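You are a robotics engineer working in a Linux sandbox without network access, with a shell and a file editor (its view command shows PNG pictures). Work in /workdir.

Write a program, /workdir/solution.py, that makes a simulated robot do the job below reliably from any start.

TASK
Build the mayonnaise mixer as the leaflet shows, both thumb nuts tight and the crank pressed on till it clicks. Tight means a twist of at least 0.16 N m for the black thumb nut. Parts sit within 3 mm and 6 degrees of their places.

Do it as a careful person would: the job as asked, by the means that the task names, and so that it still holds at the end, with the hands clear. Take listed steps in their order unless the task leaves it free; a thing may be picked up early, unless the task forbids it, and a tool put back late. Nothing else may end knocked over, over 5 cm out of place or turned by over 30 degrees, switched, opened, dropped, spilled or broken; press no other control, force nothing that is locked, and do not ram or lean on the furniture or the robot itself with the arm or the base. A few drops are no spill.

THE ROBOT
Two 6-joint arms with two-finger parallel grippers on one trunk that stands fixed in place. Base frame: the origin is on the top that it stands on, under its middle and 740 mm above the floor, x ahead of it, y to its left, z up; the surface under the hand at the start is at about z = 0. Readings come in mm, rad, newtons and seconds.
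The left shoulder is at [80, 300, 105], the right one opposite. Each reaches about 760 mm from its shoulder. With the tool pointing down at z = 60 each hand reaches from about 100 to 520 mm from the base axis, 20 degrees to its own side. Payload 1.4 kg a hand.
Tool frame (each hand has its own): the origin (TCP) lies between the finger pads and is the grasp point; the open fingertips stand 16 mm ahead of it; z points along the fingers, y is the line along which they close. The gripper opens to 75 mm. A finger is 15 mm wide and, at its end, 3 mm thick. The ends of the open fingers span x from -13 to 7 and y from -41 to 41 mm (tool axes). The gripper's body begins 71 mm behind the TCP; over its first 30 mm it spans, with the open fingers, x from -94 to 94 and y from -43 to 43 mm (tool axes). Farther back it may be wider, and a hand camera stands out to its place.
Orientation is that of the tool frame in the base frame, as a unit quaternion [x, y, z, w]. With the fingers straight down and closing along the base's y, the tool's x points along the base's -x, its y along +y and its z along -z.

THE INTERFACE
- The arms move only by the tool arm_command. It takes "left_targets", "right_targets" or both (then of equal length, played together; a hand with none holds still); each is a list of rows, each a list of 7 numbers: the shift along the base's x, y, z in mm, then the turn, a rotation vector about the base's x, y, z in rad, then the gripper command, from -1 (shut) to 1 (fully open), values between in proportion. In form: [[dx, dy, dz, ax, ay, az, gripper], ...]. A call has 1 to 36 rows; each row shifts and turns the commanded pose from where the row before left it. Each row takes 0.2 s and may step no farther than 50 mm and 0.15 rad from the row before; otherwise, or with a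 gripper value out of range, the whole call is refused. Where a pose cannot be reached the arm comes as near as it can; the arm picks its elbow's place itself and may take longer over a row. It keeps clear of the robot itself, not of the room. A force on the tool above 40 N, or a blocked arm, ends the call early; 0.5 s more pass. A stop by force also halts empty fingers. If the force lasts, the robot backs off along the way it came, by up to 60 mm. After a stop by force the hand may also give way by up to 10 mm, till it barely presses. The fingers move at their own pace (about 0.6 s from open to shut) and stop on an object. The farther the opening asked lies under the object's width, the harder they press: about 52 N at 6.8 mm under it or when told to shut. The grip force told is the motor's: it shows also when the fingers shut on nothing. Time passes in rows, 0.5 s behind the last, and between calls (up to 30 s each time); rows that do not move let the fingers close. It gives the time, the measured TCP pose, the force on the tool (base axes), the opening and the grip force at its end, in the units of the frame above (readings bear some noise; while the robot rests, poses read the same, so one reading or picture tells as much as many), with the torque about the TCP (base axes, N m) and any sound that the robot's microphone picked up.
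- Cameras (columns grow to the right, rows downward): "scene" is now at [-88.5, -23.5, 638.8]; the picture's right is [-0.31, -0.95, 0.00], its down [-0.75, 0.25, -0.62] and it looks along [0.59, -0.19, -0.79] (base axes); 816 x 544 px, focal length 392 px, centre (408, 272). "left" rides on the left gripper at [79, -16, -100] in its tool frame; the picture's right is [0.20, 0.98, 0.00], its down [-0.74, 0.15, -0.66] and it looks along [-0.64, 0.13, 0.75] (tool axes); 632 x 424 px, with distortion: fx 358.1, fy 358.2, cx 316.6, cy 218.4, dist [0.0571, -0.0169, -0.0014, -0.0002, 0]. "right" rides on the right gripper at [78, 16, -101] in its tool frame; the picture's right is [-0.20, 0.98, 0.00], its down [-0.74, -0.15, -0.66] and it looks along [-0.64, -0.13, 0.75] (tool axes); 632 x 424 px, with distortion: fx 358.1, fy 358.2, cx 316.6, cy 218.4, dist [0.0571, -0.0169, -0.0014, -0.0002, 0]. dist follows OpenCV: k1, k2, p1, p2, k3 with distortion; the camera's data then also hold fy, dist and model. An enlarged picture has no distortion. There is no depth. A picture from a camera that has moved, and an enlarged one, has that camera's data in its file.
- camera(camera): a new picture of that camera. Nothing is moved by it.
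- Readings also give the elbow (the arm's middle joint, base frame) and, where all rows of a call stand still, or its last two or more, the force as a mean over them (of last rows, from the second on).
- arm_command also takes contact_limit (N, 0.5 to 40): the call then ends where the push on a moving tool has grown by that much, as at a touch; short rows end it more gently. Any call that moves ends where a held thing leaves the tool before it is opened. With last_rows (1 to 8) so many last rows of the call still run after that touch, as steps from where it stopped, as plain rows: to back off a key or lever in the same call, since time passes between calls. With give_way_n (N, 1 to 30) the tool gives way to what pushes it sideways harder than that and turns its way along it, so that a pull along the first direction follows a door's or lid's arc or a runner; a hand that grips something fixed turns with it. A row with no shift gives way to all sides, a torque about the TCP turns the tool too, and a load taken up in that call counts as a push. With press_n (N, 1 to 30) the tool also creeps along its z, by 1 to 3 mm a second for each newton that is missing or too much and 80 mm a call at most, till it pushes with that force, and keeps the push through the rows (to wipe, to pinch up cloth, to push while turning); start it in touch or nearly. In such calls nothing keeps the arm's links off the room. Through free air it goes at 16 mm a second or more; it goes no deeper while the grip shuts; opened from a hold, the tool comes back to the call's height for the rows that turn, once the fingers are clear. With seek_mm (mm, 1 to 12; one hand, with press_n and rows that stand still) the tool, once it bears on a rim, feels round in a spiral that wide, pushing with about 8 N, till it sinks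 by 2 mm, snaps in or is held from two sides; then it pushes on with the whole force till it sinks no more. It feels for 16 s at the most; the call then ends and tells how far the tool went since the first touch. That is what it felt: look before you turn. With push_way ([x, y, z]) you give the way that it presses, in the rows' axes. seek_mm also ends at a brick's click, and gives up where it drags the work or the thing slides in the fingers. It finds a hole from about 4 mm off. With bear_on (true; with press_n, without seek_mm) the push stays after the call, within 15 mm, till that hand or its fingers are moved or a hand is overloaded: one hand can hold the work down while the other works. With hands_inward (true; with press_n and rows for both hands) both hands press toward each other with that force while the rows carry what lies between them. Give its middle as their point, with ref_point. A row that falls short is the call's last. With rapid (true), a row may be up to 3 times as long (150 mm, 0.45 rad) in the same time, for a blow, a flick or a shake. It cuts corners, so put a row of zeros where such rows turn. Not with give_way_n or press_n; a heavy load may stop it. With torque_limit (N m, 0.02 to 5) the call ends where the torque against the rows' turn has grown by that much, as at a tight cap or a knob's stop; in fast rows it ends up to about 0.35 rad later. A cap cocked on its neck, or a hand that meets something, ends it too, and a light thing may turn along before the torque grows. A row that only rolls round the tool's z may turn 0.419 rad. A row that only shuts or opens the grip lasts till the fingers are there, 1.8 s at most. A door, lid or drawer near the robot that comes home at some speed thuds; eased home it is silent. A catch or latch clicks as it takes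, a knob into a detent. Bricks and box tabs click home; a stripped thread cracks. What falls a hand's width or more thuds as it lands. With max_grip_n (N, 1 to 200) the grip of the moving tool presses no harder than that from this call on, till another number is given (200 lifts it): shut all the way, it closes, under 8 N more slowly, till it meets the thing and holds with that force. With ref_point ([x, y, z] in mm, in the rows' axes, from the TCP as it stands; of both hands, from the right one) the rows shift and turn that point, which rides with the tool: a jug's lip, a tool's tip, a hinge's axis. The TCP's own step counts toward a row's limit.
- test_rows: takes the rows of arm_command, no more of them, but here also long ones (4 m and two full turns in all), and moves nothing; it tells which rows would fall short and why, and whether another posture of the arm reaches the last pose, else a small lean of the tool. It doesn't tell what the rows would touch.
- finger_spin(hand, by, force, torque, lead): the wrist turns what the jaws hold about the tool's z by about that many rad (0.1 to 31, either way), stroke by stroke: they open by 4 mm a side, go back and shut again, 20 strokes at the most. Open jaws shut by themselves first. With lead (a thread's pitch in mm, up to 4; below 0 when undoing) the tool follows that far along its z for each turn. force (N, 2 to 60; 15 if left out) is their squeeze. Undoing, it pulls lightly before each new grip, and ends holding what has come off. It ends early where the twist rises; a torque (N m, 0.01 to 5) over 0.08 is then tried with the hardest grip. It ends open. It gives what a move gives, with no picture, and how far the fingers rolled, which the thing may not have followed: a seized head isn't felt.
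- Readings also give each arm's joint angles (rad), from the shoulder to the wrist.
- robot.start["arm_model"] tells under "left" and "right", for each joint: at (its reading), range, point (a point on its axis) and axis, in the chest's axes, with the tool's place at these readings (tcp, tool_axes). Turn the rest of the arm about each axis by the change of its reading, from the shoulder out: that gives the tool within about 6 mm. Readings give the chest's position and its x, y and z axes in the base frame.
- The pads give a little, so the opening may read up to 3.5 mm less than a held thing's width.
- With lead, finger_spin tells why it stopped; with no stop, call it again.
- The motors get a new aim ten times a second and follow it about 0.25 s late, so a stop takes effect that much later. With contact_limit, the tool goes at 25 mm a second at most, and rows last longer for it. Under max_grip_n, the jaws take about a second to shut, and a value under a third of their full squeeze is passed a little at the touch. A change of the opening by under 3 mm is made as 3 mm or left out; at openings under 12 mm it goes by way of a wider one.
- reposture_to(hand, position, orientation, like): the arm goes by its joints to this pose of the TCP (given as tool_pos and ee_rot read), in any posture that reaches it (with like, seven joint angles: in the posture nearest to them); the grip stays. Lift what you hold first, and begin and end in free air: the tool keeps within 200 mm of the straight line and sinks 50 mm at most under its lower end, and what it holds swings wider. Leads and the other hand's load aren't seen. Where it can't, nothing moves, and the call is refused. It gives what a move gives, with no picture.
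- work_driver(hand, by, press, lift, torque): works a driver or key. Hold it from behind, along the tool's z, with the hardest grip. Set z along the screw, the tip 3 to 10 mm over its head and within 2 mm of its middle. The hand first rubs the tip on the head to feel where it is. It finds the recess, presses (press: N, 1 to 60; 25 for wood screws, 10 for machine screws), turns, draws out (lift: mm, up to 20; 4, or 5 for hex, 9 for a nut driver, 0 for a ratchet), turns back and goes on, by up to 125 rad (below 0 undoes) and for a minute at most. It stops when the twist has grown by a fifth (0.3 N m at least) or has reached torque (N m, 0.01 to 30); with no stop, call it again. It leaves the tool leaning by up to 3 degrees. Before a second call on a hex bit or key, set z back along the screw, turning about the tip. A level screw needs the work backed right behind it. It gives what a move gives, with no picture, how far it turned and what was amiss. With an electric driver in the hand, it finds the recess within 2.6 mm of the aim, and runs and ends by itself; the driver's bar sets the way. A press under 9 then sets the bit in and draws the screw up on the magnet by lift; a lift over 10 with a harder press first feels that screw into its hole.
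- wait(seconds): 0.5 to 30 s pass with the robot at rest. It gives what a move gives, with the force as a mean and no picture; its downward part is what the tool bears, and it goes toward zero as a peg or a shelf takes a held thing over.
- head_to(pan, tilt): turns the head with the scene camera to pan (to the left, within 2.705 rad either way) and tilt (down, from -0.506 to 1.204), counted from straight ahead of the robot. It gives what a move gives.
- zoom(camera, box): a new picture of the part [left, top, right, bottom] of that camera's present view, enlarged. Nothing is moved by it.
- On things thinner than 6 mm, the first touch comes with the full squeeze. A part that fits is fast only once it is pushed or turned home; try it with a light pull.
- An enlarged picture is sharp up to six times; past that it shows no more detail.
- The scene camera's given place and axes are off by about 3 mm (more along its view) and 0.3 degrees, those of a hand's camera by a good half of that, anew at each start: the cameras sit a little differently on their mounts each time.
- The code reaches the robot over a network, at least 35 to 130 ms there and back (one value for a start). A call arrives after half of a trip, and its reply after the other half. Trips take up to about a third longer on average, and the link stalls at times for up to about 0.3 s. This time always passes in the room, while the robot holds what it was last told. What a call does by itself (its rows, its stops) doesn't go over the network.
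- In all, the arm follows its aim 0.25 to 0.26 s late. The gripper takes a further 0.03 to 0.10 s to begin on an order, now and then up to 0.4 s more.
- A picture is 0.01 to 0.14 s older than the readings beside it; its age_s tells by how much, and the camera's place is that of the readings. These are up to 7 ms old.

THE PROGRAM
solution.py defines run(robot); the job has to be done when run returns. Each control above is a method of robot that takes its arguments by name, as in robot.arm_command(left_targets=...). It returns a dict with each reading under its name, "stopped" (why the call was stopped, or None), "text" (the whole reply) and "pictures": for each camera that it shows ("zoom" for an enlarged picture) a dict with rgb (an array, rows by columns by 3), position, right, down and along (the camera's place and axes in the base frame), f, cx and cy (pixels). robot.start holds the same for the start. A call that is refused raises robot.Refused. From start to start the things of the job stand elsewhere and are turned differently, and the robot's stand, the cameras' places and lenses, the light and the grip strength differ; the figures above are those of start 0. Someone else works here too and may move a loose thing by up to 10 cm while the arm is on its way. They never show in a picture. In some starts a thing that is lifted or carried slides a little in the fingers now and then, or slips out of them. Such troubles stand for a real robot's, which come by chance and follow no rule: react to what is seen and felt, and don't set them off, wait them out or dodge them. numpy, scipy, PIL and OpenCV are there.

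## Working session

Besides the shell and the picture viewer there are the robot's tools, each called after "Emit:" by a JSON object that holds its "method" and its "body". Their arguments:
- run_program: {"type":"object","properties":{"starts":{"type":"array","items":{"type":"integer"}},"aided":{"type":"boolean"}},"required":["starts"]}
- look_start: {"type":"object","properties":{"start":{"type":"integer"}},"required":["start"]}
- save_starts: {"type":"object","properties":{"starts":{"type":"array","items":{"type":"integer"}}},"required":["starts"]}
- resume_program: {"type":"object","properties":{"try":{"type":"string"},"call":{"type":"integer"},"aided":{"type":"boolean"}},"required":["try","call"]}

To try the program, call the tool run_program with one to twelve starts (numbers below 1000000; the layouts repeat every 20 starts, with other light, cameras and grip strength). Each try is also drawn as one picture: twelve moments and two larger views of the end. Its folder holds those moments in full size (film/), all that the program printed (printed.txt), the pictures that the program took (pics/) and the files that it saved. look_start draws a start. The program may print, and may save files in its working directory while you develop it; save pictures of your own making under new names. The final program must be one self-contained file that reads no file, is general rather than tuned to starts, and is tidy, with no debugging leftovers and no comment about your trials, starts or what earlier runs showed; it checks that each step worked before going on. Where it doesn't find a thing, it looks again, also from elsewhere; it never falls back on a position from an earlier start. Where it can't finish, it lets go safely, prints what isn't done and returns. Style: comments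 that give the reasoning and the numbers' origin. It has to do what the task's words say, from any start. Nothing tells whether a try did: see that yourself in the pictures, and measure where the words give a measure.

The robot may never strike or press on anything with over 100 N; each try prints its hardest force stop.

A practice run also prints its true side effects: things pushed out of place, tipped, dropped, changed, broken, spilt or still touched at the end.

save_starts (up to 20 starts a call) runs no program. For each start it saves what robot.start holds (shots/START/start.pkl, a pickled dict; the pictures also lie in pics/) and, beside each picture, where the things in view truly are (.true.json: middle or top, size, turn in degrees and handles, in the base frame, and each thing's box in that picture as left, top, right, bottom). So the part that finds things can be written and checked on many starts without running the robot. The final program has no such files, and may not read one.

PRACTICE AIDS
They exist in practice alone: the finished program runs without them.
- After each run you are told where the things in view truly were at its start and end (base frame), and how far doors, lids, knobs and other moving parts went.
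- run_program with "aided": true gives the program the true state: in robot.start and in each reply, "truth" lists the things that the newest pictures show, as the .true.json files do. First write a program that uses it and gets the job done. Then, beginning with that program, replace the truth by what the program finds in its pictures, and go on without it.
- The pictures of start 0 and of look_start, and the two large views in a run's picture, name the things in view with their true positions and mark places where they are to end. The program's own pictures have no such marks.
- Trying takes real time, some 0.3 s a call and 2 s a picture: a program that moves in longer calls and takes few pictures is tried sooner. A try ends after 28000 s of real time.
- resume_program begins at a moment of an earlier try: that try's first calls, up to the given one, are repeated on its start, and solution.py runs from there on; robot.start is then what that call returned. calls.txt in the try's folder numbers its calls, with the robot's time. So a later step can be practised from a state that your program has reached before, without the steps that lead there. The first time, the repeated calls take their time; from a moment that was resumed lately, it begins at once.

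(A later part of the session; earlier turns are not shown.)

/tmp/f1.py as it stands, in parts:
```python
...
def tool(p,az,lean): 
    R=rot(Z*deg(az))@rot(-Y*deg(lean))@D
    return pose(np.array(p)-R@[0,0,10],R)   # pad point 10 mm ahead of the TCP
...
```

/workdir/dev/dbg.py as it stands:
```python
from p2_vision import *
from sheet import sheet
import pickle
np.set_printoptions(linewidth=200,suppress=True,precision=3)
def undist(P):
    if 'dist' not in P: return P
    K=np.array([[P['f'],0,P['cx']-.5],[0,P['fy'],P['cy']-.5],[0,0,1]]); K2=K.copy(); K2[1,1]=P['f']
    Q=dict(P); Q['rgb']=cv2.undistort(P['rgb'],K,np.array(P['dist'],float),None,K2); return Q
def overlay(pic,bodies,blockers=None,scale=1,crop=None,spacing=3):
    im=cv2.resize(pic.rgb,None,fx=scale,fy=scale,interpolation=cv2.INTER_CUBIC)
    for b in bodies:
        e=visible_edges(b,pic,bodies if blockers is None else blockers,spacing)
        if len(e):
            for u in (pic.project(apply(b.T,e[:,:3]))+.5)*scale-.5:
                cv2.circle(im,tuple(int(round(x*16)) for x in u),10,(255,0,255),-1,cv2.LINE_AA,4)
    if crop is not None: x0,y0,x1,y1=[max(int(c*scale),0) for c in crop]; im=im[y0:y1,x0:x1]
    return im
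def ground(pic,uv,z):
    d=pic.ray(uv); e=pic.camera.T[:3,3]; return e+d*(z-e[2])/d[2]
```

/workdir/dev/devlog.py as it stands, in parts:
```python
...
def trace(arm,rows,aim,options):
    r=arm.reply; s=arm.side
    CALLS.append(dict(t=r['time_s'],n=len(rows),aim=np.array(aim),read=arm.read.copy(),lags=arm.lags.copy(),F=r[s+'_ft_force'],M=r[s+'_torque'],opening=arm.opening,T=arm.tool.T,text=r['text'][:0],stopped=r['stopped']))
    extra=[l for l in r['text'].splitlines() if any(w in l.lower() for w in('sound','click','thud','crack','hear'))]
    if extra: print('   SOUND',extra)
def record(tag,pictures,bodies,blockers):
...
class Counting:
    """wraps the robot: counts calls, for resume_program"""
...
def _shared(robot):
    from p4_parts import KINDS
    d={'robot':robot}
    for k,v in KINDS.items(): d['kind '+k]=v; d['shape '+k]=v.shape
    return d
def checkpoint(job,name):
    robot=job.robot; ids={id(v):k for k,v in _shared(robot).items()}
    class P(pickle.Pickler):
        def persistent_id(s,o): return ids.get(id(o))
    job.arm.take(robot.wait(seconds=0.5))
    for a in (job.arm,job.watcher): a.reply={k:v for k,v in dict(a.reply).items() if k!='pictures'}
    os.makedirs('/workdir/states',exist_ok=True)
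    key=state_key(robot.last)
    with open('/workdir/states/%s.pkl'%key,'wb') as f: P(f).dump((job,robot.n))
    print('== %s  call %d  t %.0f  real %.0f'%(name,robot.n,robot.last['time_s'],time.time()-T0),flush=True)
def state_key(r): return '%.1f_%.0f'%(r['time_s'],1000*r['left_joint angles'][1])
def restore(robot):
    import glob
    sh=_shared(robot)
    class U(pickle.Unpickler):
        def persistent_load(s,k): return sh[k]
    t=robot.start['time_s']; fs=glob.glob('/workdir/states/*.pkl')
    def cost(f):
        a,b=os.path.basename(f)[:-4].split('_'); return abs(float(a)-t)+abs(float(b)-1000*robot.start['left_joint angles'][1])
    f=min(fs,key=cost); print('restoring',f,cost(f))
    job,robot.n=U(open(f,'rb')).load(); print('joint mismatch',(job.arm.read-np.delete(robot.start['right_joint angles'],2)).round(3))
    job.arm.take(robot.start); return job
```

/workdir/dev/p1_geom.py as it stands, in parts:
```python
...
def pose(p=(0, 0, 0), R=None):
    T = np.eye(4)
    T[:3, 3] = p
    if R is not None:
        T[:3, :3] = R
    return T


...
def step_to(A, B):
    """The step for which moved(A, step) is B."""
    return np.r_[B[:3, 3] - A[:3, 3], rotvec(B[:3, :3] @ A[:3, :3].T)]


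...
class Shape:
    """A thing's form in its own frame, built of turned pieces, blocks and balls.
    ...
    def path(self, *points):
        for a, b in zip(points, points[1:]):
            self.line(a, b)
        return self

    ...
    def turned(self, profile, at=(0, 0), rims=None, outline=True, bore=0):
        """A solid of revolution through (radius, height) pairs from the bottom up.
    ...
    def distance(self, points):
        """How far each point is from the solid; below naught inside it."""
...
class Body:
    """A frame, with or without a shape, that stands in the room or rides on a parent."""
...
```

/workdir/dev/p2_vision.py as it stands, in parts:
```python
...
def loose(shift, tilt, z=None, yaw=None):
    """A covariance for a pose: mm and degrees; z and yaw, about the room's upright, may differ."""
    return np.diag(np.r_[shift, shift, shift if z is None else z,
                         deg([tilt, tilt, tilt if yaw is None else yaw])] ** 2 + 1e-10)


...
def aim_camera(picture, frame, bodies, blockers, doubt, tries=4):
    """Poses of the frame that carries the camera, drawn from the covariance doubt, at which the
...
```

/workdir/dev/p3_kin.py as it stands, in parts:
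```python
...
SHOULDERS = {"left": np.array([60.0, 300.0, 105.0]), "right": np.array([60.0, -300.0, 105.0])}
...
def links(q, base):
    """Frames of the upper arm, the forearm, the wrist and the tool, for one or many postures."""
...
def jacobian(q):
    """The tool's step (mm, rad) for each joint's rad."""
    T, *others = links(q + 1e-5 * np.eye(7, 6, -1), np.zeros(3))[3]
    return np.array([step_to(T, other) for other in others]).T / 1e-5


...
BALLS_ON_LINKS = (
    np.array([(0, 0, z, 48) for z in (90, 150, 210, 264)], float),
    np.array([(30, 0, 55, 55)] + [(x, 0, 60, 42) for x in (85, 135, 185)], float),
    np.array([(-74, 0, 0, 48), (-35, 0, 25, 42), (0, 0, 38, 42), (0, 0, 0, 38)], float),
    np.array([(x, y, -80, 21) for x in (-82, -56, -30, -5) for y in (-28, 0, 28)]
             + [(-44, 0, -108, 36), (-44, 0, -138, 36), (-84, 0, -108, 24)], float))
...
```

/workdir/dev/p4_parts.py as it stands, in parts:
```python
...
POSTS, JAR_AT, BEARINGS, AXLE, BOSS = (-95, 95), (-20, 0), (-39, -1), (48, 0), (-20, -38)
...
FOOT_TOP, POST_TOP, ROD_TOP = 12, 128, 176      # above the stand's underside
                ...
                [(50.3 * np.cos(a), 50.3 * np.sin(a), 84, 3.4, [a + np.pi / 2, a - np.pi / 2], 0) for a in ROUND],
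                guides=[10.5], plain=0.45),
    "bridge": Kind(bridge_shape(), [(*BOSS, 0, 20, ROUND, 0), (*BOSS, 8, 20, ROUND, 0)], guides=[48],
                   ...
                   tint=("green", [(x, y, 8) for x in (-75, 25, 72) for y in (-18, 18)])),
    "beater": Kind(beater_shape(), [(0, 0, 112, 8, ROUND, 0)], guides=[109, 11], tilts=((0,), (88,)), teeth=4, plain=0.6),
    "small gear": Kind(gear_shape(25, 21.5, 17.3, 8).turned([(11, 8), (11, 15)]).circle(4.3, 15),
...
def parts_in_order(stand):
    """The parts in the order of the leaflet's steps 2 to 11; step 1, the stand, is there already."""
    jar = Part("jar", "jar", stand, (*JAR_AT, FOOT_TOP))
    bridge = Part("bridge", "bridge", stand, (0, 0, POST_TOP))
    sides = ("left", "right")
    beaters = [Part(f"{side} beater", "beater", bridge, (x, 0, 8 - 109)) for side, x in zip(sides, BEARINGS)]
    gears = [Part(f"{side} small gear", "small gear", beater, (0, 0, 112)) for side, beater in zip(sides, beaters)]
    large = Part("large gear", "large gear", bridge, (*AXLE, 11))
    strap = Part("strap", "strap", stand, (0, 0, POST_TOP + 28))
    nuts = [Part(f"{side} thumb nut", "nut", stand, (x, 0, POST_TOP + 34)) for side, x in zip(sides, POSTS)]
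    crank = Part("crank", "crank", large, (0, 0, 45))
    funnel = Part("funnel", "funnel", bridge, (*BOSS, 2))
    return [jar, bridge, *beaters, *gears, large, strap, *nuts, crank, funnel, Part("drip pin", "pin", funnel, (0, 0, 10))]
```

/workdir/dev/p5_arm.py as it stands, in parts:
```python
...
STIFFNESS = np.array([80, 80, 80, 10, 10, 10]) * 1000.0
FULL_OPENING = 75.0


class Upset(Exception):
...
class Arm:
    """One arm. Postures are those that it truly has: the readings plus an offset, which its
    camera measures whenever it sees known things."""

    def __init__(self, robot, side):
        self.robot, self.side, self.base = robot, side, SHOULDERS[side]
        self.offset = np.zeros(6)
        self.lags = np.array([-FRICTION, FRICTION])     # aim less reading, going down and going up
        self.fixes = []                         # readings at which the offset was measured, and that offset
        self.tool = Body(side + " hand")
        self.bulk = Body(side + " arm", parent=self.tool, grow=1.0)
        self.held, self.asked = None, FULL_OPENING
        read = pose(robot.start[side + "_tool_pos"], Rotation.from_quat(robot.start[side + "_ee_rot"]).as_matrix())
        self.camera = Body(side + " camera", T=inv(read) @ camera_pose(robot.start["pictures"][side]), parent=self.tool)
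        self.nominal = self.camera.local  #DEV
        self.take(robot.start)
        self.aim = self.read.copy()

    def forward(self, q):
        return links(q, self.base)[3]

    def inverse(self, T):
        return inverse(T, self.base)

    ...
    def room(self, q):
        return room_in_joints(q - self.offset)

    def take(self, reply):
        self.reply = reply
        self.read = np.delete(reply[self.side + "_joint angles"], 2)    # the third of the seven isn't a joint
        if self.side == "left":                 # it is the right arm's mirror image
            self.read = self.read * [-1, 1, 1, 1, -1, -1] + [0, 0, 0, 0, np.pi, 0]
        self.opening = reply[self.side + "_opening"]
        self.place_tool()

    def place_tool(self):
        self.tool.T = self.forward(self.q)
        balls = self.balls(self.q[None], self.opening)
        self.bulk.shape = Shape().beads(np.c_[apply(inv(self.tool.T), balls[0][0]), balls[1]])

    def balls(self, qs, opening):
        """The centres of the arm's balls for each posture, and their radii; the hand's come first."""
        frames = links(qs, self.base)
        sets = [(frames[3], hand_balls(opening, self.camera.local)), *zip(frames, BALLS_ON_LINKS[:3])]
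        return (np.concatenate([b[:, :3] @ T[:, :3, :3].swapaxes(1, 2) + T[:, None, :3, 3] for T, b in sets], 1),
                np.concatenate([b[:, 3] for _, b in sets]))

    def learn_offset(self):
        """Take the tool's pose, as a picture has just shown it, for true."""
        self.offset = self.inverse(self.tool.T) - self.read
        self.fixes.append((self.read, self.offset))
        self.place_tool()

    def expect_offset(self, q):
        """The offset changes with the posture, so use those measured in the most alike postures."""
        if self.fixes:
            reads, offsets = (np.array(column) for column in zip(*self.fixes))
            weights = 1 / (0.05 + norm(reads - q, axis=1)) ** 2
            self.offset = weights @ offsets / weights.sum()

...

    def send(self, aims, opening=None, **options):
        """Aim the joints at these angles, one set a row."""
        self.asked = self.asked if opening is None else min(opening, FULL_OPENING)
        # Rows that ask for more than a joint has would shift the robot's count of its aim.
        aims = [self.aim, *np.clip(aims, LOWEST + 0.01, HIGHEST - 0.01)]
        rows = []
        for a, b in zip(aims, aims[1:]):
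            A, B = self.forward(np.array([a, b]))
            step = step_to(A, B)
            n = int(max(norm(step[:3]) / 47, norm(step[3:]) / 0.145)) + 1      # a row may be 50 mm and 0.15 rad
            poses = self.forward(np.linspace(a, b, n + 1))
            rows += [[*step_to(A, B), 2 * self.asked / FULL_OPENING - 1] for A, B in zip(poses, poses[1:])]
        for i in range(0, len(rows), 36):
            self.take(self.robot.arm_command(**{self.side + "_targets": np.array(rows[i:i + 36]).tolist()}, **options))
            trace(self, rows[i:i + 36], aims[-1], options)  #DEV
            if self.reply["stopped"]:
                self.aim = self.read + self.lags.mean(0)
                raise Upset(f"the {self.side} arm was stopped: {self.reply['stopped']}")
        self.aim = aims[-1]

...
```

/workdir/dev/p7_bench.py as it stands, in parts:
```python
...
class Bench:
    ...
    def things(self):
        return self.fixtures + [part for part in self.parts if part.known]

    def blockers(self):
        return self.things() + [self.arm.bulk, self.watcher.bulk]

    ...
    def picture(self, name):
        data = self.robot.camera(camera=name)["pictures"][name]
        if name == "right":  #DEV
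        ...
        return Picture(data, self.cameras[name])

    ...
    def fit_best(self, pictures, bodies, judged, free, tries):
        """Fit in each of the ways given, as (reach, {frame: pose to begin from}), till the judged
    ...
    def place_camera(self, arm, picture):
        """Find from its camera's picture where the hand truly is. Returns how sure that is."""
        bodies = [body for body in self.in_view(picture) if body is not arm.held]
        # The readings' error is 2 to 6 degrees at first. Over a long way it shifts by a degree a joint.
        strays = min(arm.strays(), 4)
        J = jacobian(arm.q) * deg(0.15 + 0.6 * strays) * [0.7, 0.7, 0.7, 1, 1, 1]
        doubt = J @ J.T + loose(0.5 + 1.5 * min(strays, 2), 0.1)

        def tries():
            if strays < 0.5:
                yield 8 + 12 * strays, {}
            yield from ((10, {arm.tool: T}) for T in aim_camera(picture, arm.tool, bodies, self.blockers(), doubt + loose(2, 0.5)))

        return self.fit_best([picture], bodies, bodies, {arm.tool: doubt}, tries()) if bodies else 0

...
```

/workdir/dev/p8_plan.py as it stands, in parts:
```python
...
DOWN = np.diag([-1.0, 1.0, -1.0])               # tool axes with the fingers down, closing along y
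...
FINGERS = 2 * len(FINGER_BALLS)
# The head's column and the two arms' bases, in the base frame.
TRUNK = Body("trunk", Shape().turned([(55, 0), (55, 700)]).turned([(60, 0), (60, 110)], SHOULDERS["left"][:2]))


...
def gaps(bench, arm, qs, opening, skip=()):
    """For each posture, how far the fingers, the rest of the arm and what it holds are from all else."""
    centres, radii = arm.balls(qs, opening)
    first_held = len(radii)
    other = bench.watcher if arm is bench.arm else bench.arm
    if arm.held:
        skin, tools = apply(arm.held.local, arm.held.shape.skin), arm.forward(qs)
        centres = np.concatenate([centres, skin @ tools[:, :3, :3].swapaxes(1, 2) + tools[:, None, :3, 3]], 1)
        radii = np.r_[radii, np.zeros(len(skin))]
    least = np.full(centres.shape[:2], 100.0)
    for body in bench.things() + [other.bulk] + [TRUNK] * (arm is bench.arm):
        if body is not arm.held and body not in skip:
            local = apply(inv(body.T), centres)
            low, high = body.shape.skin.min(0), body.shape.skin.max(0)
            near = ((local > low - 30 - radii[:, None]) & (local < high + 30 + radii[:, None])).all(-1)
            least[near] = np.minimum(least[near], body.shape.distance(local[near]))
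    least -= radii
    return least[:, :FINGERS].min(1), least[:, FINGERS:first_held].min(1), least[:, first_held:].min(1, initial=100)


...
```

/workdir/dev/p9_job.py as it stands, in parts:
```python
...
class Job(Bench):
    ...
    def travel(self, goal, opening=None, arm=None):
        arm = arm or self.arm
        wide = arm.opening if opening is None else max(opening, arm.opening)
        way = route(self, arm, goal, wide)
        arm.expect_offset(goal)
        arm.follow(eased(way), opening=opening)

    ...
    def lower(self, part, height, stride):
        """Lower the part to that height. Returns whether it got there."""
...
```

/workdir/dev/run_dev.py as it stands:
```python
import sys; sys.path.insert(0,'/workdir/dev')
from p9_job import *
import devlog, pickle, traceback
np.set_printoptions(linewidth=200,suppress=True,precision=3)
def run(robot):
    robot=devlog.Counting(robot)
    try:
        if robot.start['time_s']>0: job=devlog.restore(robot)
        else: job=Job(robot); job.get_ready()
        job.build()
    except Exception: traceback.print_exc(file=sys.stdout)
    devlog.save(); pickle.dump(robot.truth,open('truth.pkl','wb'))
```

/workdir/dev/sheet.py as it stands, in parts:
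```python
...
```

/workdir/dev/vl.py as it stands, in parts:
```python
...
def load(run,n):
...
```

View /workdir/runs/015_start3/film.png

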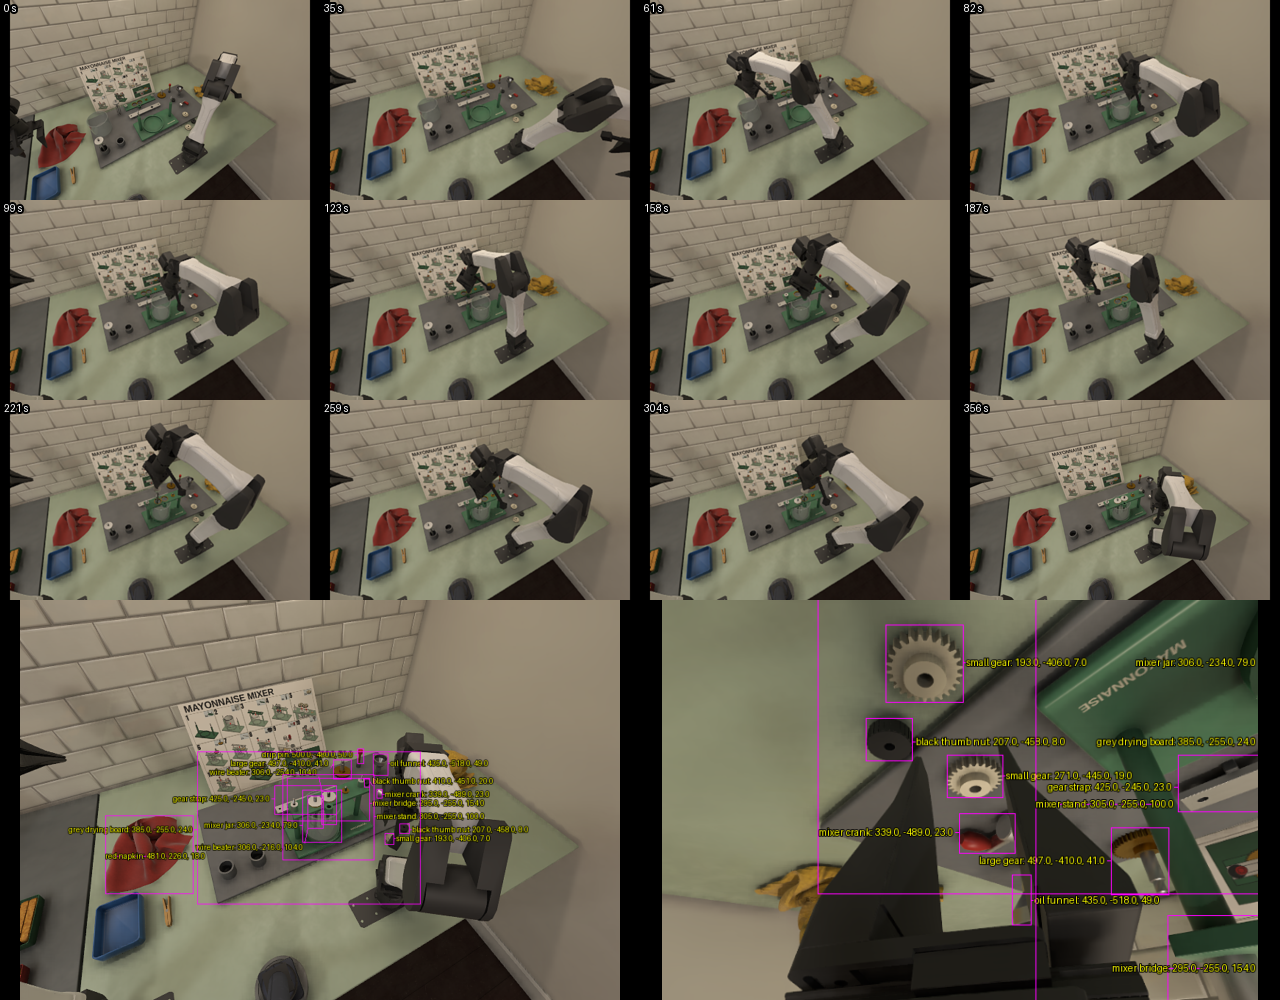

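```bash
cd /workdir; ls -t states | head -3; cat > /tmp/t9.py <<'E'
import sys; sys.path.insert(0,'/workdir/dev')
from dbg import *
from p9_job import *
import devlog,glob,os
def state(f):
    sh=devlog._shared(None)
    class U(pickle.Unpickler):
        def persistent_load(s,k): return sh[k]
    return U(open(f,'rb')).load()[0]
if __name__=='__main__':
    job=state(max(glob.glob('/workdir/states/*'),key=os.path.getmtime)); arm=job.arm
    Q=np.array([f[0] for f in arm.fixes]); O=np.array([f[1] for f in arm.fixes])
    E=np.array([step_to(arm.forward(q),arm.forward(q+o)) for q,o in zip(Q,O)])
    W=np.array([1,1,1,250,250,250])
    def feats(q,use):
        J=jacobian(q); F=links(q,np.zeros(3)); T=F[3]; out=[J*deg(2)]
        r=lambda p:np.hypot(*p[:2])
        com=(F[2][:3,3]+T[:3,3])/2; tau=np.array([0,r(com)-20,r(com)-F[1][:2,3]@[np.cos(q[0]),np.sin(q[0])],r(com)-r(F[2][:3,3])+74*np.cos(q[1]+q[2]+q[3]-np.pi/2),0,0])/300
        if 'w' in use: out.append(np.eye(6)[:,:3]*8)
        if 'g' in use: out.append((J*tau)[:,1:4]*deg(2))
        if 't' in use: out.append(np.r_[T[:3,:3],np.zeros((3,3))]*4)
        if 's' in use: out.append(J*(q-Q.mean(0))*deg(2))
        return np.hstack(out)*W[:,None]
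    for use in ('','w','wg','wt','ws','wgt','wgts'):
        A=np.vstack([feats(q,use) for q in Q]); y=(E*W).ravel()
        x=np.linalg.solve(A.T@A+np.eye(A.shape[1]),A.T@y); res=(y-A@x).reshape(-1,6)
        print(use,res.std(0).round(1),np.abs(res).max(0).round(1),x.round(1))
    for q,r in zip(Q,res): print(q.round(2),r.round(1))
E
python /tmp/t9.py
```

```text
348.3_77.pkl
259.3_79.pkl
183.0_82.pkl
 [2.4 3.5 4.6 2.  0.8 1.1] [ 8.4 12.   9.   6.8  2.6  3.2] [ 0.1  1.1 -0.4  1.4 -0.1 -1.6]
w [0.8 0.9 1.1 1.6 0.8 1.1] [2.2 2.3 2.8 5.  2.3 3. ] [-0.1 -0.2  0.4  2.1 -0.1 -1.8  1.8  0.9 -0.2]
wg [0.7 0.9 1.  1.5 0.8 1.1] [2.1 2.  1.9 4.5 2.3 3. ] [-0.1 -0.5  0.2  1.9 -0.1 -1.7  1.9  0.9 -0.1  0.2  0.3  0.5]
wt [0.7 0.9 1.1 1.7 0.8 1.1] [2.1 2.6 2.6 5.1 2.3 3. ] [-0.1 -0.2  0.4  2.  -0.1 -1.8  1.8  1.  -0.3  0.1  0.  -0.4]
ws [0.8 0.9 1.1 1.5 0.8 1. ] [1.8 2.  2.7 4.7 2.8 2.9] [-0.  -0.2  0.3  2.1 -0.1 -1.7  1.8  0.9 -0.3 -0.1  0.  -0.1 -0.1 -0.2 -0.2]
wgt [0.7 0.9 1.  1.5 0.9 1.1] [2.2 2.  1.9 4.5 2.3 3. ] [-0.1 -0.5  0.2  1.9 -0.1 -1.7  1.9  0.9  0.   0.2  0.3  0.6  0.1  0.   0.4]
wgts [0.7 0.9 1.  1.4 0.7 0.9] [1.7 1.8 2.2 4.4 1.7 2.8] [-0.  -0.1 -0.5  1.8 -0.1 -1.7  1.7  0.9  0.3 -0.3  1.2  0.8  0.2 -0.   0.9 -0.1  0.4 -0.1  0.2 -0.4 -0.2]
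[-0.47 -0.26  1.64  1.41  1.66 -1.38] [ 0.  -1.  -1.1  3.3 -1.2  0.5]
[ 0.58  0.56  0.93  1.16  1.56 -0.06] [ 0.2 -0.8  1.2 -2.7 -0.2 -2.8]
[ 0.64  0.53  1.1   1.02  1.54 -0.01] [ 1.1 -0.3  0.6 -1.8  0.1 -1.4]
[0.64 0.6  1.03 1.06 1.55 0.  ] [ 1.2 -0.3 -1.1 -2.2  0.2 -0.5]
[ 0.11 -0.39  2.08  1.    1.63  0.14] [ 0.2  0.8  1.4 -0.1  0.3 -0.2]
[ 0.09 -0.38  2.06  0.99  1.63  0.12] [-0.1  0.1  0.  -0.5  0.8 -0.7]
[ 0.09 -0.37  2.06  0.99  1.62  0.12] [ 0.1 -0.  -0.1  0.9  0.9 -1. ]
[ 0.1  -0.45  2.05  1.03  1.62  0.14] [ 0.  -0.2  0.1  1.   0.3 -1.1]
[ 0.12  0.26  1.67  0.78  1.33 -0.58] [ 0.2  1.5  0.7  1.  -0.8  0.7]
[ 0.13  0.33  1.68  0.73  1.34 -0.56] [ 1.1 -1.   1.2  0.6 -1.5 -0.2]
[ 0.15  0.36  1.68  0.74  1.34 -0.55] [ 0.5 -1.7 -2.1  0.1 -0.2 -0.3]
[ 0.26 -0.35  1.68  1.41  1.38 -0.43] [ 0.8 -1.2 -0.8 -0.3 -0.4 -1.5]
[ 0.26 -0.37  1.71  1.38  1.37 -0.44] [-0.5 -0.1 -1.3 -0.  -0.   0.5]
[ 0.26 -0.37  1.71  1.38  1.38 -0.45] [-0.4  1.1 -1.4  1.2  0.5  1.2]
[ 0.24 -0.45  1.86  1.3   1.38 -0.48] [ 0.4  0.2 -0.4 -0.   0.   0.8]
[0.48 0.29 1.31 0.93 1.66 0.22] [-0.6 -0.4  2.2 -0.4 -0.7 -0.8]
[0.48 0.34 1.32 0.87 1.66 0.22] [-1.7  1.2  0.1 -0.9  0.6  0.7]
[0.48 0.38 1.27 0.88 1.67 0.23] [-1.3  1.8  1.5  0.1 -1.1  0.7]
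[ 0.3  -0.2   1.32  1.44  1.49 -0.08] [-0.7  0.   0.4 -0.2  0.5  1. ]
[ 0.3  -0.25  1.42  1.36  1.49 -0.07] [ 0.1 -0.6  1.1 -0.2  0.   1.4]
[ 0.31 -0.4   1.94  1.    1.5  -0.06] [ 0.6 -0.3 -0.4  1.   0.3 -0. ]
[ 0.31 -0.43  1.95  1.    1.49 -0.06] [ 1.2 -0.7 -0.7 -0.2  0.1 -0.7]
[ 0.3  -0.47  1.93  1.05  1.49 -0.07] [-0.1  0.8 -0.6 -0.2 -0.4  0.2]
[ 0.96 -0.08  1.79  0.69  1.53 -0.01] [-0.8  1.1 -0.8 -2.9 -1.3 -0.8]
[ 1.   -0.03  1.79  0.62  1.52  0.01] [-0.8  0.3 -1.9 -4.4 -0.9 -0.8]
[ 0.17 -0.37  1.48  1.31  1.51 -0.04] [ 0.  -1.1  1.   0.8  0.   1.1]
[ 0.16 -0.44  1.6   1.22  1.5  -0.04] [-0.3 -1.3  0.7  0.7  0.   1.1]
[ 0.16 -0.61  2.11  0.88  1.5  -0.04] [ 0.5 -0.5 -0.2  0.8 -0.8  0.2]
[ 0.14 -0.59  2.08  0.91  1.49 -0.04] [-0.   0.8  0.3  0.7 -1.2  0.4]
[ 0.14 -0.59  2.08  0.91  1.49 -0.04] [-0.7  1.3 -0.6  1.1 -0.3  1.2]
[ 0.13 -0.57  2.07  0.92  1.48 -0.05] [-0.   0.1  0.6  0.8 -0.8 -0.2]
[ 0.12 -0.64  2.06  0.97  1.46 -0.06] [ 0.2  0.2  0.5  0.2 -1.7 -0.4]
```

```bash
cd /workdir; python - <<'E'
s=open('dev/p5_arm.py').read()
s=s.replace('''    """One arm. Postures are those that it truly has: the readings plus an offset, which its
    camera measures whenever it sees known things."""''','''    """One arm. Postures are those that it truly has: the readings plus an offset, which its
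    camera measures whenever it sees known things."""''')
s=s.replace('''        self.fixes = []                         # readings at which the offset was measured, and that offset
''','''        # The lasting part of the readings' error, as six joint offsets and a shift of the base; how unsure it is.
        self.error, self.unsure = np.zeros(9), np.diag(np.r_[deg([1, 1, 1, 4, 4, 4]), 20, 20, 20] ** 2)
''')
s=s.replace('''        self.aim = self.read.copy()
''','''        self.aim = self.read.copy()
        self.weigh_in(self.tool.T, loose(6, 90))        # the fingertips are some millimetres off, their axes far more
''')
a=s.index("    def learn_offset("); b=s.index("    def send(")
s=s[:a]+'''    def slopes(self):
        return np.c_[jacobian(self.q), np.eye(6, 3)]

    def doubt(self):
        """How unsure the tool's pose is without a picture."""
        return self.slopes() @ self.unsure @ self.slopes().T + PLAY

    def weigh_in(self, T, doubt):
        """A Kalman filter's step: the tool was seen at T."""
        H = self.slopes()
        gain = self.unsure @ H.T @ np.linalg.inv(H @ self.unsure @ H.T + doubt)
        self.error = self.error + gain @ step_to(self.forward(self.read + self.error[:6]), T)
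        self.unsure = 1.03 * (self.unsure - gain @ H @ self.unsure)
        self.base = SHOULDERS[self.side] + self.error[6:]

    def learn_offset(self):
        """Take the tool's pose, as a picture has just shown it, for true."""
        self.weigh_in(self.tool.T, PLAY)
        self.offset = self.inverse(self.tool.T) - self.read
        self.place_tool()

'''+s[b:]
s=s.replace("FULL_OPENING = 75.0\n","FULL_OPENING = 75.0\nPLAY = loose(1.5, 0.5)                          # what the gears' play and the links' bending leave unsure\n")
s=s.replace("self.unsure = 1.03 * (self.unsure - gain @ H @ self.unsure)","self.unsure = self.unsure - gain @ H @ self.unsure")
open('dev/p5_arm.py','w').write(s)
s=open('dev/p7_bench.py').read()
a=s.index("        # The readings' error is 2 to 6"); b=s.index("        return self.fit_best([picture]")
s=s[:a]+'''        doubt = arm.doubt()

        def tries():
            yield 10, {}
            yield from ((10, {arm.tool: T}) for T in aim_camera(picture, arm.tool, bodies, self.blockers(), doubt + loose(3, 0.7)))

'''+s[b:]
open('dev/p7_bench.py','w').write(s)
s=open('dev/p9_job.py').read()
s=s.replace("        arm.expect_offset(goal)\n","")
open('dev/p9_job.py','w').write(s)
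s=open('dev/devlog.py').read()
s=s.replace("    if extra: print(","    if abs(aim-arm.read).max()>.07 and len(rows)<36: print('   SHORT',(aim-arm.read).round(3),[l for l in r['text'].splitlines() if not l.startswith(('left_','right_','chest','head','time_s'))])\n    if extra: print(")
s=s.replace("    job.arm.take(robot.start); return job","""    for a in (job.arm,job.watcher):
        if hasattr(a,'fixes'):
            from p5_arm import links,SHOULDERS,deg
            read,T=a.read,a.tool.T; a.error,a.unsure=np.zeros(9),np.diag(np.r_[deg([1,1,1,4,4,4]),20,20,20]**2)
            for q,o in a.fixes: a.read=q; a.tool.T=links(q+o,SHOULDERS[a.side])[3]; a.learn_offset()
            a.read=read; a.tool.T=T; a.learn_offset(); del a.fixes; print(a.error)
    job.arm.take(robot.start); return job""")
open('dev/devlog.py','w').write(s)
E
cat > solution.py <<'E'
import sys; sys.path.insert(0,'/workdir/dev')
from p9_job import *
import devlog
np.set_printoptions(linewidth=200,suppress=True,precision=2)
def run(robot):
    robot=devlog.Counting(robot); job=devlog.restore(robot); arm=job.arm
    def test(T):
        a=arm.forward(arm.aim); b=arm.forward(arm.inverse(T)-arm.offset); st=step_to(a,b)
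        r=robot.test_rows(right_targets=[[*map(float,st),0.]]); return r
    first=True
    for x,y in ((190,-401),(170,-300),(200,-300),(230,-300),(200,-200)):
      for lean in (0,.3,.6):
        out=[]
        for yaw in (0,.8,1.57):
          for z in (20,60):
            az=np.arctan2(y+300,x-60); T=pose((x,y,z),rot(Z*az)@rot(-Y*lean)@rot(Z*yaw)@DOWN); q=arm.inverse(T)
            if arm.room(q)<0: out.append('  lim'); continue
            r=test(T)
            if first or ('short' in r['text'] and run.n<3): print(dict(r)); run.n+=not first; first=False
            c,rad=arm.balls(q[None],30); d=Shape().turned([(1,0),(1,110)],(60,-300)).distance(c[0])-rad; d=d[:FINGERS+22].min()
            out.append('%4.0f%s'%(d,'X' if 'short' in r['text'] and 'no row' not in r['text'].lower() else ' '))
        print(x,y,lean,out)
run.n=0
E
```

```text
(no output)
```

Emit:
{"method": "resume_program", "body": {"try": "015_start3", "call": 254}}

```text
start 3: the program ran to its end; ended at 355 s after 90 calls; force stops 0; side effects: none; picture: runs/016_start3/film.png
truly, at the start (base frame, mm): mixer jar middle [424.0, 21.0, 65.0], turned -70.0 degrees; mixer bridge middle [499.0, -245.0, 26.0], turned -90.0 degrees; wire beater middle [290.0, 40.0, 76.0], turned -90.0 degrees; small gear middle [193.0, -406.0, 7.0], turned -84.0 degrees; wire beater middle [485.0, -96.0, 76.0], turned 31.0 degrees; small gear middle [271.0, -445.0, 19.0], turned 40.0 degrees; large gear middle [497.0, -410.0, 41.0], turned 131.0 degrees; gear strap middle [425.0, -245.0, 23.0], turned -90.0 degrees; oil funnel middle [435.0, -518.0, 49.0], turned 32.0 degrees; drip pin middle [500.0, -480.0, 50.0], turned -90.0 degrees; black thumb nut middle [207.0, -458.0, 8.0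], turned -129.0 degrees; black thumb nut middle [410.0, -451.0, 20.0], turned 111.0 degrees; mixer crank middle [339.0, -489.0, 23.0], turned -76.0 degrees; red napkin middle [481.0, 226.0, 18.0], its own corners [[499.0, 219.0, 8.0], [533.0, 145.0, 10.0], [459.0, 111.0, 1.0], [379.0, 328.0, 1.0]], 33% lying open; blue peg tin middle [270.0, 290.0, 15.0], turned -90.0 degrees; clothes peg middle [260.0, 195.0, 6.0], turned -90.0 degrees
truly, at the end (base frame, mm): mixer jar middle [306.0, -234.0, 79.0], turned -110.0 degrees; mixer bridge middle [295.0, -255.0, 154.0], turned -90.0 degrees; wire beater middle [306.0, -254.0, 104.0], turned -135.0 degrees; small gear middle [193.0, -406.0, 7.0], turned -84.0 degrees; wire beater middle [306.0, -216.0, 104.0], turned 47.0 degrees; small gear middle [271.0, -445.0, 19.0], turned 40.0 degrees; gear strap middle [425.0, -245.0, 23.0], turned -90.0 degrees; oil funnel middle [435.0, -518.0, 49.0], turned 32.0 degrees; drip pin middle [500.0, -480.0, 50.0], turned -90.0 degrees; black thumb nut middle [207.0, -458.0, 8.0], turned -129.0 degrees; black thumb nut middle [410.0, -451.0, 20.0], turned 111.0 degrees; mixer crank middle [339.0, -489.0, 23.0], turned -76.0 degrees; mixer stand middle [305.0, -255.0, 100.0], turned -90.0 degrees; grey drying board middle [385.0, -255.0, 24.0], turned -90.0 degrees; red napkin middle [481.0, 226.0, 18.0], its own corners [[499.0, 219.0, 8.0], [533.0, 145.0, 10.0], [459.0, 111.0, 1.0], [379.0, 328.0, 1.0]], 33% lying open; blue peg tin middle [270.0, 290.0, 15.0], turned -90.0 degrees
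ch', 'every row is in reach': '', 'pictures': {}}
190 -401 0 ['  56 ', '  76 ', '  81 ', '  97 ', ' 115 ', ' 118 ']
{'stopped': None, 'text': "right hand would fall short: row 1 (row 1: the arm would meet the robot's body; short by 118.0 mm and 0.454 rad; no clear posture reaches the last pose from here; it does with the tool turned by [0.0, 0.262, -0.07] rad about the base axes)", 'right hand would fall short': "row 1 (row 1: the arm would meet the robot's body; short by 118.0 mm and 0.454 rad; no clear posture reaches the last pose from here; it does with the tool turned by [0.0, 0.262, -0.07] rad about the base axes)", 'pictures': {}}
{'stopped': None, 'text': "right hand would fall short: row 1 (row 1: the arm would meet the robot's body; short by 61.0 mm and 0.262 rad; no clear posture reaches the last pose from here; it does with the tool turned by [-0.192, 0.157, -0.087] rad about the base axes)", 'right hand would fall short': "row 1 (row 1: the arm would meet the robot's body; short by 61.0 mm and 0.262 rad; no clear posture reaches the last pose from here; it does with the tool turned by [-0.192, 0.157, -0.087] rad about the base axes)", 'pictures': {}}
{'stopped': None, 'text': "right hand would fall short: row 1 (row 1: the arm would meet the robot's body; short by 93.0 mm and 0.227 rad; another posture of the arm reaches the last pose)", 'right hand would fall short': "row 1 (row 1: the arm would meet the robot's body; short by 93.0 mm and 0.227 rad; another posture of the arm reaches the last pose)", 'pictures': {}}
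190 -401 0.3 ['  22X', '  34X', '  52X', '  61 ', '  92 ', '  94 ']
190 -401 0.6 ['   5X', '   5X', '  37X', '  37X', '  63 ', '  74 ']
170 -300 0 ['  13X', '  47X', '  42X', '  66 ', '  60 ', '  66 ']
170 -300 0.3 ['  -5X', '  16X', '  26X', '  39X', '  38X', '  41X']
170 -300 0.6 ['  -1X', '   8X', '  16X', '  27X', '  20X', '  20X']
200 -300 0 ['  34X', '  60X', '  61 ', '  81 ', '  90 ', '  94 ']
200 -300 0.3 ['   1X', '  19X', '  35X', '  47X', '  68 ', '  70 ']
200 -300 0.6 ['  -8X', '  -8X', '  27X', '  27X', '  43X', '  50X']
230 -300 0 ['  61 ', '  80 ', '  85 ', ' 101 ', ' 120 ', ' 123 ']
230 -300 0.3 ['  27X', '  38X', '  56 ', '  65 ', '  98 ', '  99 ']
230 -300 0.6 ['   9X', '   9X', '  40X', '  40X', '  68 ', '  80 ']
200 -200 0 ['  63 ', '  82 ', '  87 ', ' 103 ', ' 122 ', ' 125 ']
200 -200 0.3 ['  29X', '  39X', '  57X', '  66 ', ' 100 ', ' 101 ']
200 -200 0.6 ['  11X', '  11X', '  42X', '  42X', '  70 ', '  82 ']
```

```bash
cd /workdir; python - <<'E'
s=open('dev/p8_plan.py').read()
s=s.replace('''# The head's column and the two arms' bases, in the base frame.
TRUNK = Body("trunk", Shape().turned([(55, 0), (55, 700)]).turned([(60, 0), (60, 110)], SHOULDERS["left"][:2]))
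''','''HEAD_COLUMN = Body("head's column", Shape().turned([(55, 0), (55, 700)]))
# test_rows shows the robot keeping its hand 60 mm from its arm's base axis; 10 more are for the readings' error.
ARM_BASE = Shape().turned([(70, -SHOULDERS["right"][2]), (70, 15)])
''')
s=s.replace("[other.bulk] + [TRUNK] * (arm is bench.arm)","[other.bulk, HEAD_COLUMN]")
s=s.replace('''    least -= radii
''','''    hand = np.r_[:first_held - sum(map(len, BALLS_ON_LINKS[:3])), first_held:len(radii)]
    upper = first_held - sum(map(len, BALLS_ON_LINKS[:3])) + np.arange(len(BALLS_ON_LINKS[0]))
    least[:, hand] = np.min([least[:, hand], ARM_BASE.distance(centres[:, hand].reshape(-1, 3) - arm.base).reshape(len(qs), -1),
                             *(norm(centres[:, hand] - centres[:, k, None], axis=2) - radii[k] for k in upper)], 0)
    least -= radii
''')
open('dev/p8_plan.py','w').write(s)
s=open('dev/p4_parts.py').read()
s=s.replace("(*JAR_AT, FOOT_TOP))\n    bridge","(*JAR_AT, FOOT_TOP + 2))\n    bridge").replace("guides=[10.5]","guides=[9]").replace("(x, 0, 8 - 109)","(x, 0, -100)").replace("guides=[109, 11]","guides=[108, 10]")
open('dev/p4_parts.py','w').write(s)
s=open('dev/devlog.py').read()
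s=s.replace("    job.arm.take(robot.start); return job","""    from p4_parts import parts_in_order
    for p,new in zip(job.parts,parts_in_order(job.stand)): p.seat=new.seat
    job.arm.take(robot.start); return job""")
open('dev/devlog.py','w').write(s)
E
python /tmp/tplan.py 'range(20)'; cp dev/run_dev.py solution.py
```

```text
0 0.5 1.1 1.0 --right beater 0.6 0.9 0.6 3.0 1.4 0.7 --crank 0.7 1.2 3
1 1.2 1.1 1.0 1.2 1.5 0.9 0.5 3.0 0.5 0.5 2.5 0.7 1.2 3
2 0.7 1.1 1.1 1.0 0.9 0.9 0.5 3.0 0.5 0.7 --crank 0.7 1.2 2
3 0.5 1.1 1.0 1.2 0.8 0.6 0.5 3.0 0.7 0.6 3.2 0.7 1.2 3
4 0.5 1.1 1.0 1.0 0.8 0.7 0.6 3.0 0.5 0.5 --crank 0.7 1.2 3
5 0.3 1.1 1.0 1.0 1.0 0.7 1.0 3.0 0.5 0.5 --crank 0.7 1.2 3
6 0.5 1.1 1.0 1.0 0.8 1.0 0.5 3.0 0.5 0.5 2.1 0.7 1.2 3
7 0.5 1.1 1.0 1.2 0.8 0.6 0.5 3.0 0.5 0.9 2.9 0.7 1.2 3
8 0.5 1.1 1.0 1.0 1.3 0.6 0.5 3.0 0.5 0.5 --crank 0.7 1.2 3
9 0.5 1.3 1.3 1.2 0.8 --right small gear 0.8 --strap 0.5 0.7 --crank 1.1 1.4 2
10 0.5 1.1 1.0 1.0 0.9 0.7 0.5 3.1 0.5 0.6 --crank 0.9 1.2 3
11 0.5 1.1 1.0 1.2 1.1 0.9 0.9 3.0 0.5 0.5 3.5 0.7 1.2 2
12 0.7 1.5 1.0 1.0 1.5 0.7 0.5 3.0 --left thumb nut 1.7 2.7 0.6 1.2 3
13 0.5 1.1 1.1 1.0 0.8 0.6 0.5 3.0 0.5 0.7 --crank 0.7 1.2 3
14 0.5 1.1 1.1 1.0 0.8 0.7 0.5 3.0 1.3 0.5 --crank 0.7 1.2 3
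15 0.5 1.1 1.0 1.0 0.9 0.7 0.6 3.0 1.4 0.5 2.5 0.7 1.2 3
16 0.5 1.1 1.0 1.0 0.9 0.7 0.5 3.0 0.5 0.5 4.7 0.7 1.2 3
17 0.4 1.1 1.0 1.0 0.6 0.7 0.6 3.0 0.7 0.5 --crank 0.6 1.2 3
18 1.0 1.1 1.0 1.0 0.8 0.7 0.6 3.0 0.5 0.5 --crank 0.6 1.2 2
19 0.4 1.1 1.0 1.2 0.8 0.8 0.5 3.0 0.5 0.5 3.2 0.7 1.2 3
```

Emit:
{"method": "resume_program", "body": {"try": "015_start3", "call": 254}}

```text
start 3: the program ran to its end; ended at 513 s after 131 calls; force stops 0; side effects: none; picture: runs/017_start3/film.png
truly, at the start (base frame, mm): mixer jar middle [424.0, 21.0, 65.0], turned -70.0 degrees; mixer bridge middle [499.0, -245.0, 26.0], turned -90.0 degrees; wire beater middle [290.0, 40.0, 76.0], turned -90.0 degrees; small gear middle [193.0, -406.0, 7.0], turned -84.0 degrees; wire beater middle [485.0, -96.0, 76.0], turned 31.0 degrees; small gear middle [271.0, -445.0, 19.0], turned 40.0 degrees; large gear middle [497.0, -410.0, 41.0], turned 131.0 degrees; gear strap middle [425.0, -245.0, 23.0], turned -90.0 degrees; oil funnel middle [435.0, -518.0, 49.0], turned 32.0 degrees; drip pin middle [500.0, -480.0, 50.0], turned -90.0 degrees; black thumb nut middle [207.0, -458.0, 8.0], turned -129.0 degrees; black thumb nut middle [410.0, -451.0, 20.0], turned 111.0 degrees; mixer crank middle [339.0, -489.0, 23.0], turned -76.0 degrees; red napkin middle [481.0, 226.0, 18.0], its own corners [[499.0, 219.0, 8.0], [533.0, 145.0, 10.0], [459.0, 111.0, 1.0], [379.0, 328.0, 1.0]], 33% lying open; blue peg tin middle [270.0, 290.0, 15.0], turned -90.0 degrees; clothes peg middle [260.0, 195.0, 6.0], turned -90.0 degrees
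truly, at the end (base frame, mm): mixer jar middle [306.0, -234.0, 79.0], turned -110.0 degrees; mixer bridge middle [295.0, -255.0, 154.0], turned -90.0 degrees; wire beater middle [306.0, -255.0, 104.0], turned -135.0 degrees; small gear middle [307.0, -217.0, 159.0], turned 15.0 degrees; wire beater middle [306.0, -217.0, 104.0], turned 47.0 degrees; small gear middle [306.0, -255.0, 159.0], turned 99.0 degrees; large gear middle [306.0, -303.0, 180.0], turned 154.0 degrees; gear strap middle [438.0, -247.0, 23.0], turned -91.0 degrees; oil funnel middle [435.0, -518.0, 49.0], turned 32.0 degrees; drip pin middle [500.0, -480.0, 50.0], turned -90.0 degrees; black thumb nut middle [207.0, -458.0, 8.0], turned -129.0 degrees; black thumb nut middle [410.0, -451.0, 20.0], turned 111.0 degrees; mixer crank middle [339.0, -489.0, 23.0], turned -76.0 degrees; grey drying board middle [385.0, -255.0, 24.0], turned -90.0 degrees; mixer stand middle [305.0, -255.0, 100.0], turned -90.0 degrees; mixer leaflet middle [661.0, -184.0, 133.0], turned -91.0 degrees
1  -0.002   0.002]
    look 24 sure 0.95 hand [0.5 0.9 1.6] offset [-0.2 -0.5  0.6  4.2 -0.4 -3.2] {'strap': 1.29}
      part [ 0.2 -1.2  0.1] [ 0.3  0.2 -0.2] at [ 422.4 -240.    23.1]
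      bring [-4.2 -1.5 -7.8] [ 0.3  1.8 -0.3]
      bring [-0.3 -0.8 -2. ] [-0.   0.5 -0.1]
      trim [-0.3 -0.8 -2. ] [-0.   0.5 -0.1]
      bring [  3.5   2.2 -24.5] [-0.   0.5 -0.1]
      bring [-1.5  0.1 -2.8] [-0.1  0.6 -0. ]
      trim [-1.5  0.1 -2.8] [-0.1  0.6 -0. ]
      CREEP [-15.429  -9.      2.142  -0.     -0.001  -0.   ]
    look 25 sure 1.01 hand [ 0.1 -2.3 -0.2] offset [-0.8 -0.7  0.9  3.8 -0.7 -3.5] {'strap': 1.29}
      part [0.  0.4 0. ] [ 0.3 -0.   0.2] at [ 422.4 -239.6   23.1]
      bring [-1.6  2.6 -2.7] [-0.1  0.9  0.4]
      bring [-0.1  2.  -1.4] [0.  0.2 0.3]
      trim [-0.1  2.  -1.4] [0.  0.2 0.3]
      bring [  3.6   5.  -22.9] [0.  0.2 0.3]
      bring [-0.3  0.   0.1] [0.  0.4 0.3]
      trim [-0.3  0.   0.1] [0.  0.4 0.3]
   opening 27.6 28 52.2
      CREEP [-15.665  -8.356   2.415   0.     -0.002   0.001]
    look 26 sure 0.98 hand [ 0.8  0.9 -1.3] offset [-0.6 -0.2  0.5  4.  -0.8 -3.3] {'strap': 1.26}
      part [ 0.8  0.3 -1.2] [ 0.3  0.6 -0.1] at [ 422.1 -240.2   38.1]
   SHORT [-0.081 -0.41  -0.049  0.461 -0.031 -0.091] ["right joints allow a turn about the tool's z of: [0.349, -3.84]", 'stopped in row 5 (right hand): the held thing left the tool; the commanded pose is now the measured one']
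Traceback (most recent call last):
  File "solution.py", line 10, in run
    job.build()
    ~~~~~~~~~^^
  File "/workdir/dev/p9_job.py", line 210, in build
    self.build_in(part)
    ~~~~~~~~~~~~~^^^^^^
  File "/workdir/dev/p9_job.py", line 203, in build_in
    self.put(part, plan[2])
    ~~~~~~~~^^^^^^^^^^^^^^^
  File "/workdir/dev/p9_job.py", line 189, in put
    self.travel(raised(arm, arm.inverse(up(height) @ tool), 12))
    ~~~~~~~~~~~^^^^^^^^^^^^^^^^^^^^^^^^^^^^^^^^^^^^^^^^^^^^^^^^^
  File "/workdir/dev/p9_job.py", line 23, in travel
    arm.follow(eased(way), opening=opening)
    ~~~~~~~~~~^^^^^^^^^^^^^^^^^^^^^^^^^^^^^
  File "/workdir/dev/p5_arm.py", line 125, in follow
    self.send(aims + aims[-1:] * rest, **options)
    ~~~~~~~~~^^^^^^^^^^^^^^^^^^^^^^^^^^^^^^^^^^^^
  File "/workdir/dev/p5_arm.py", line 110, in send
    raise Upset(f"the {self.side} arm was stopped: {self.reply['stopped']}")
p5_arm.Upset: the right arm was stopped: stopped in row 5 (right hand): the held thing left the tool; the commanded pose is now the measured one
```

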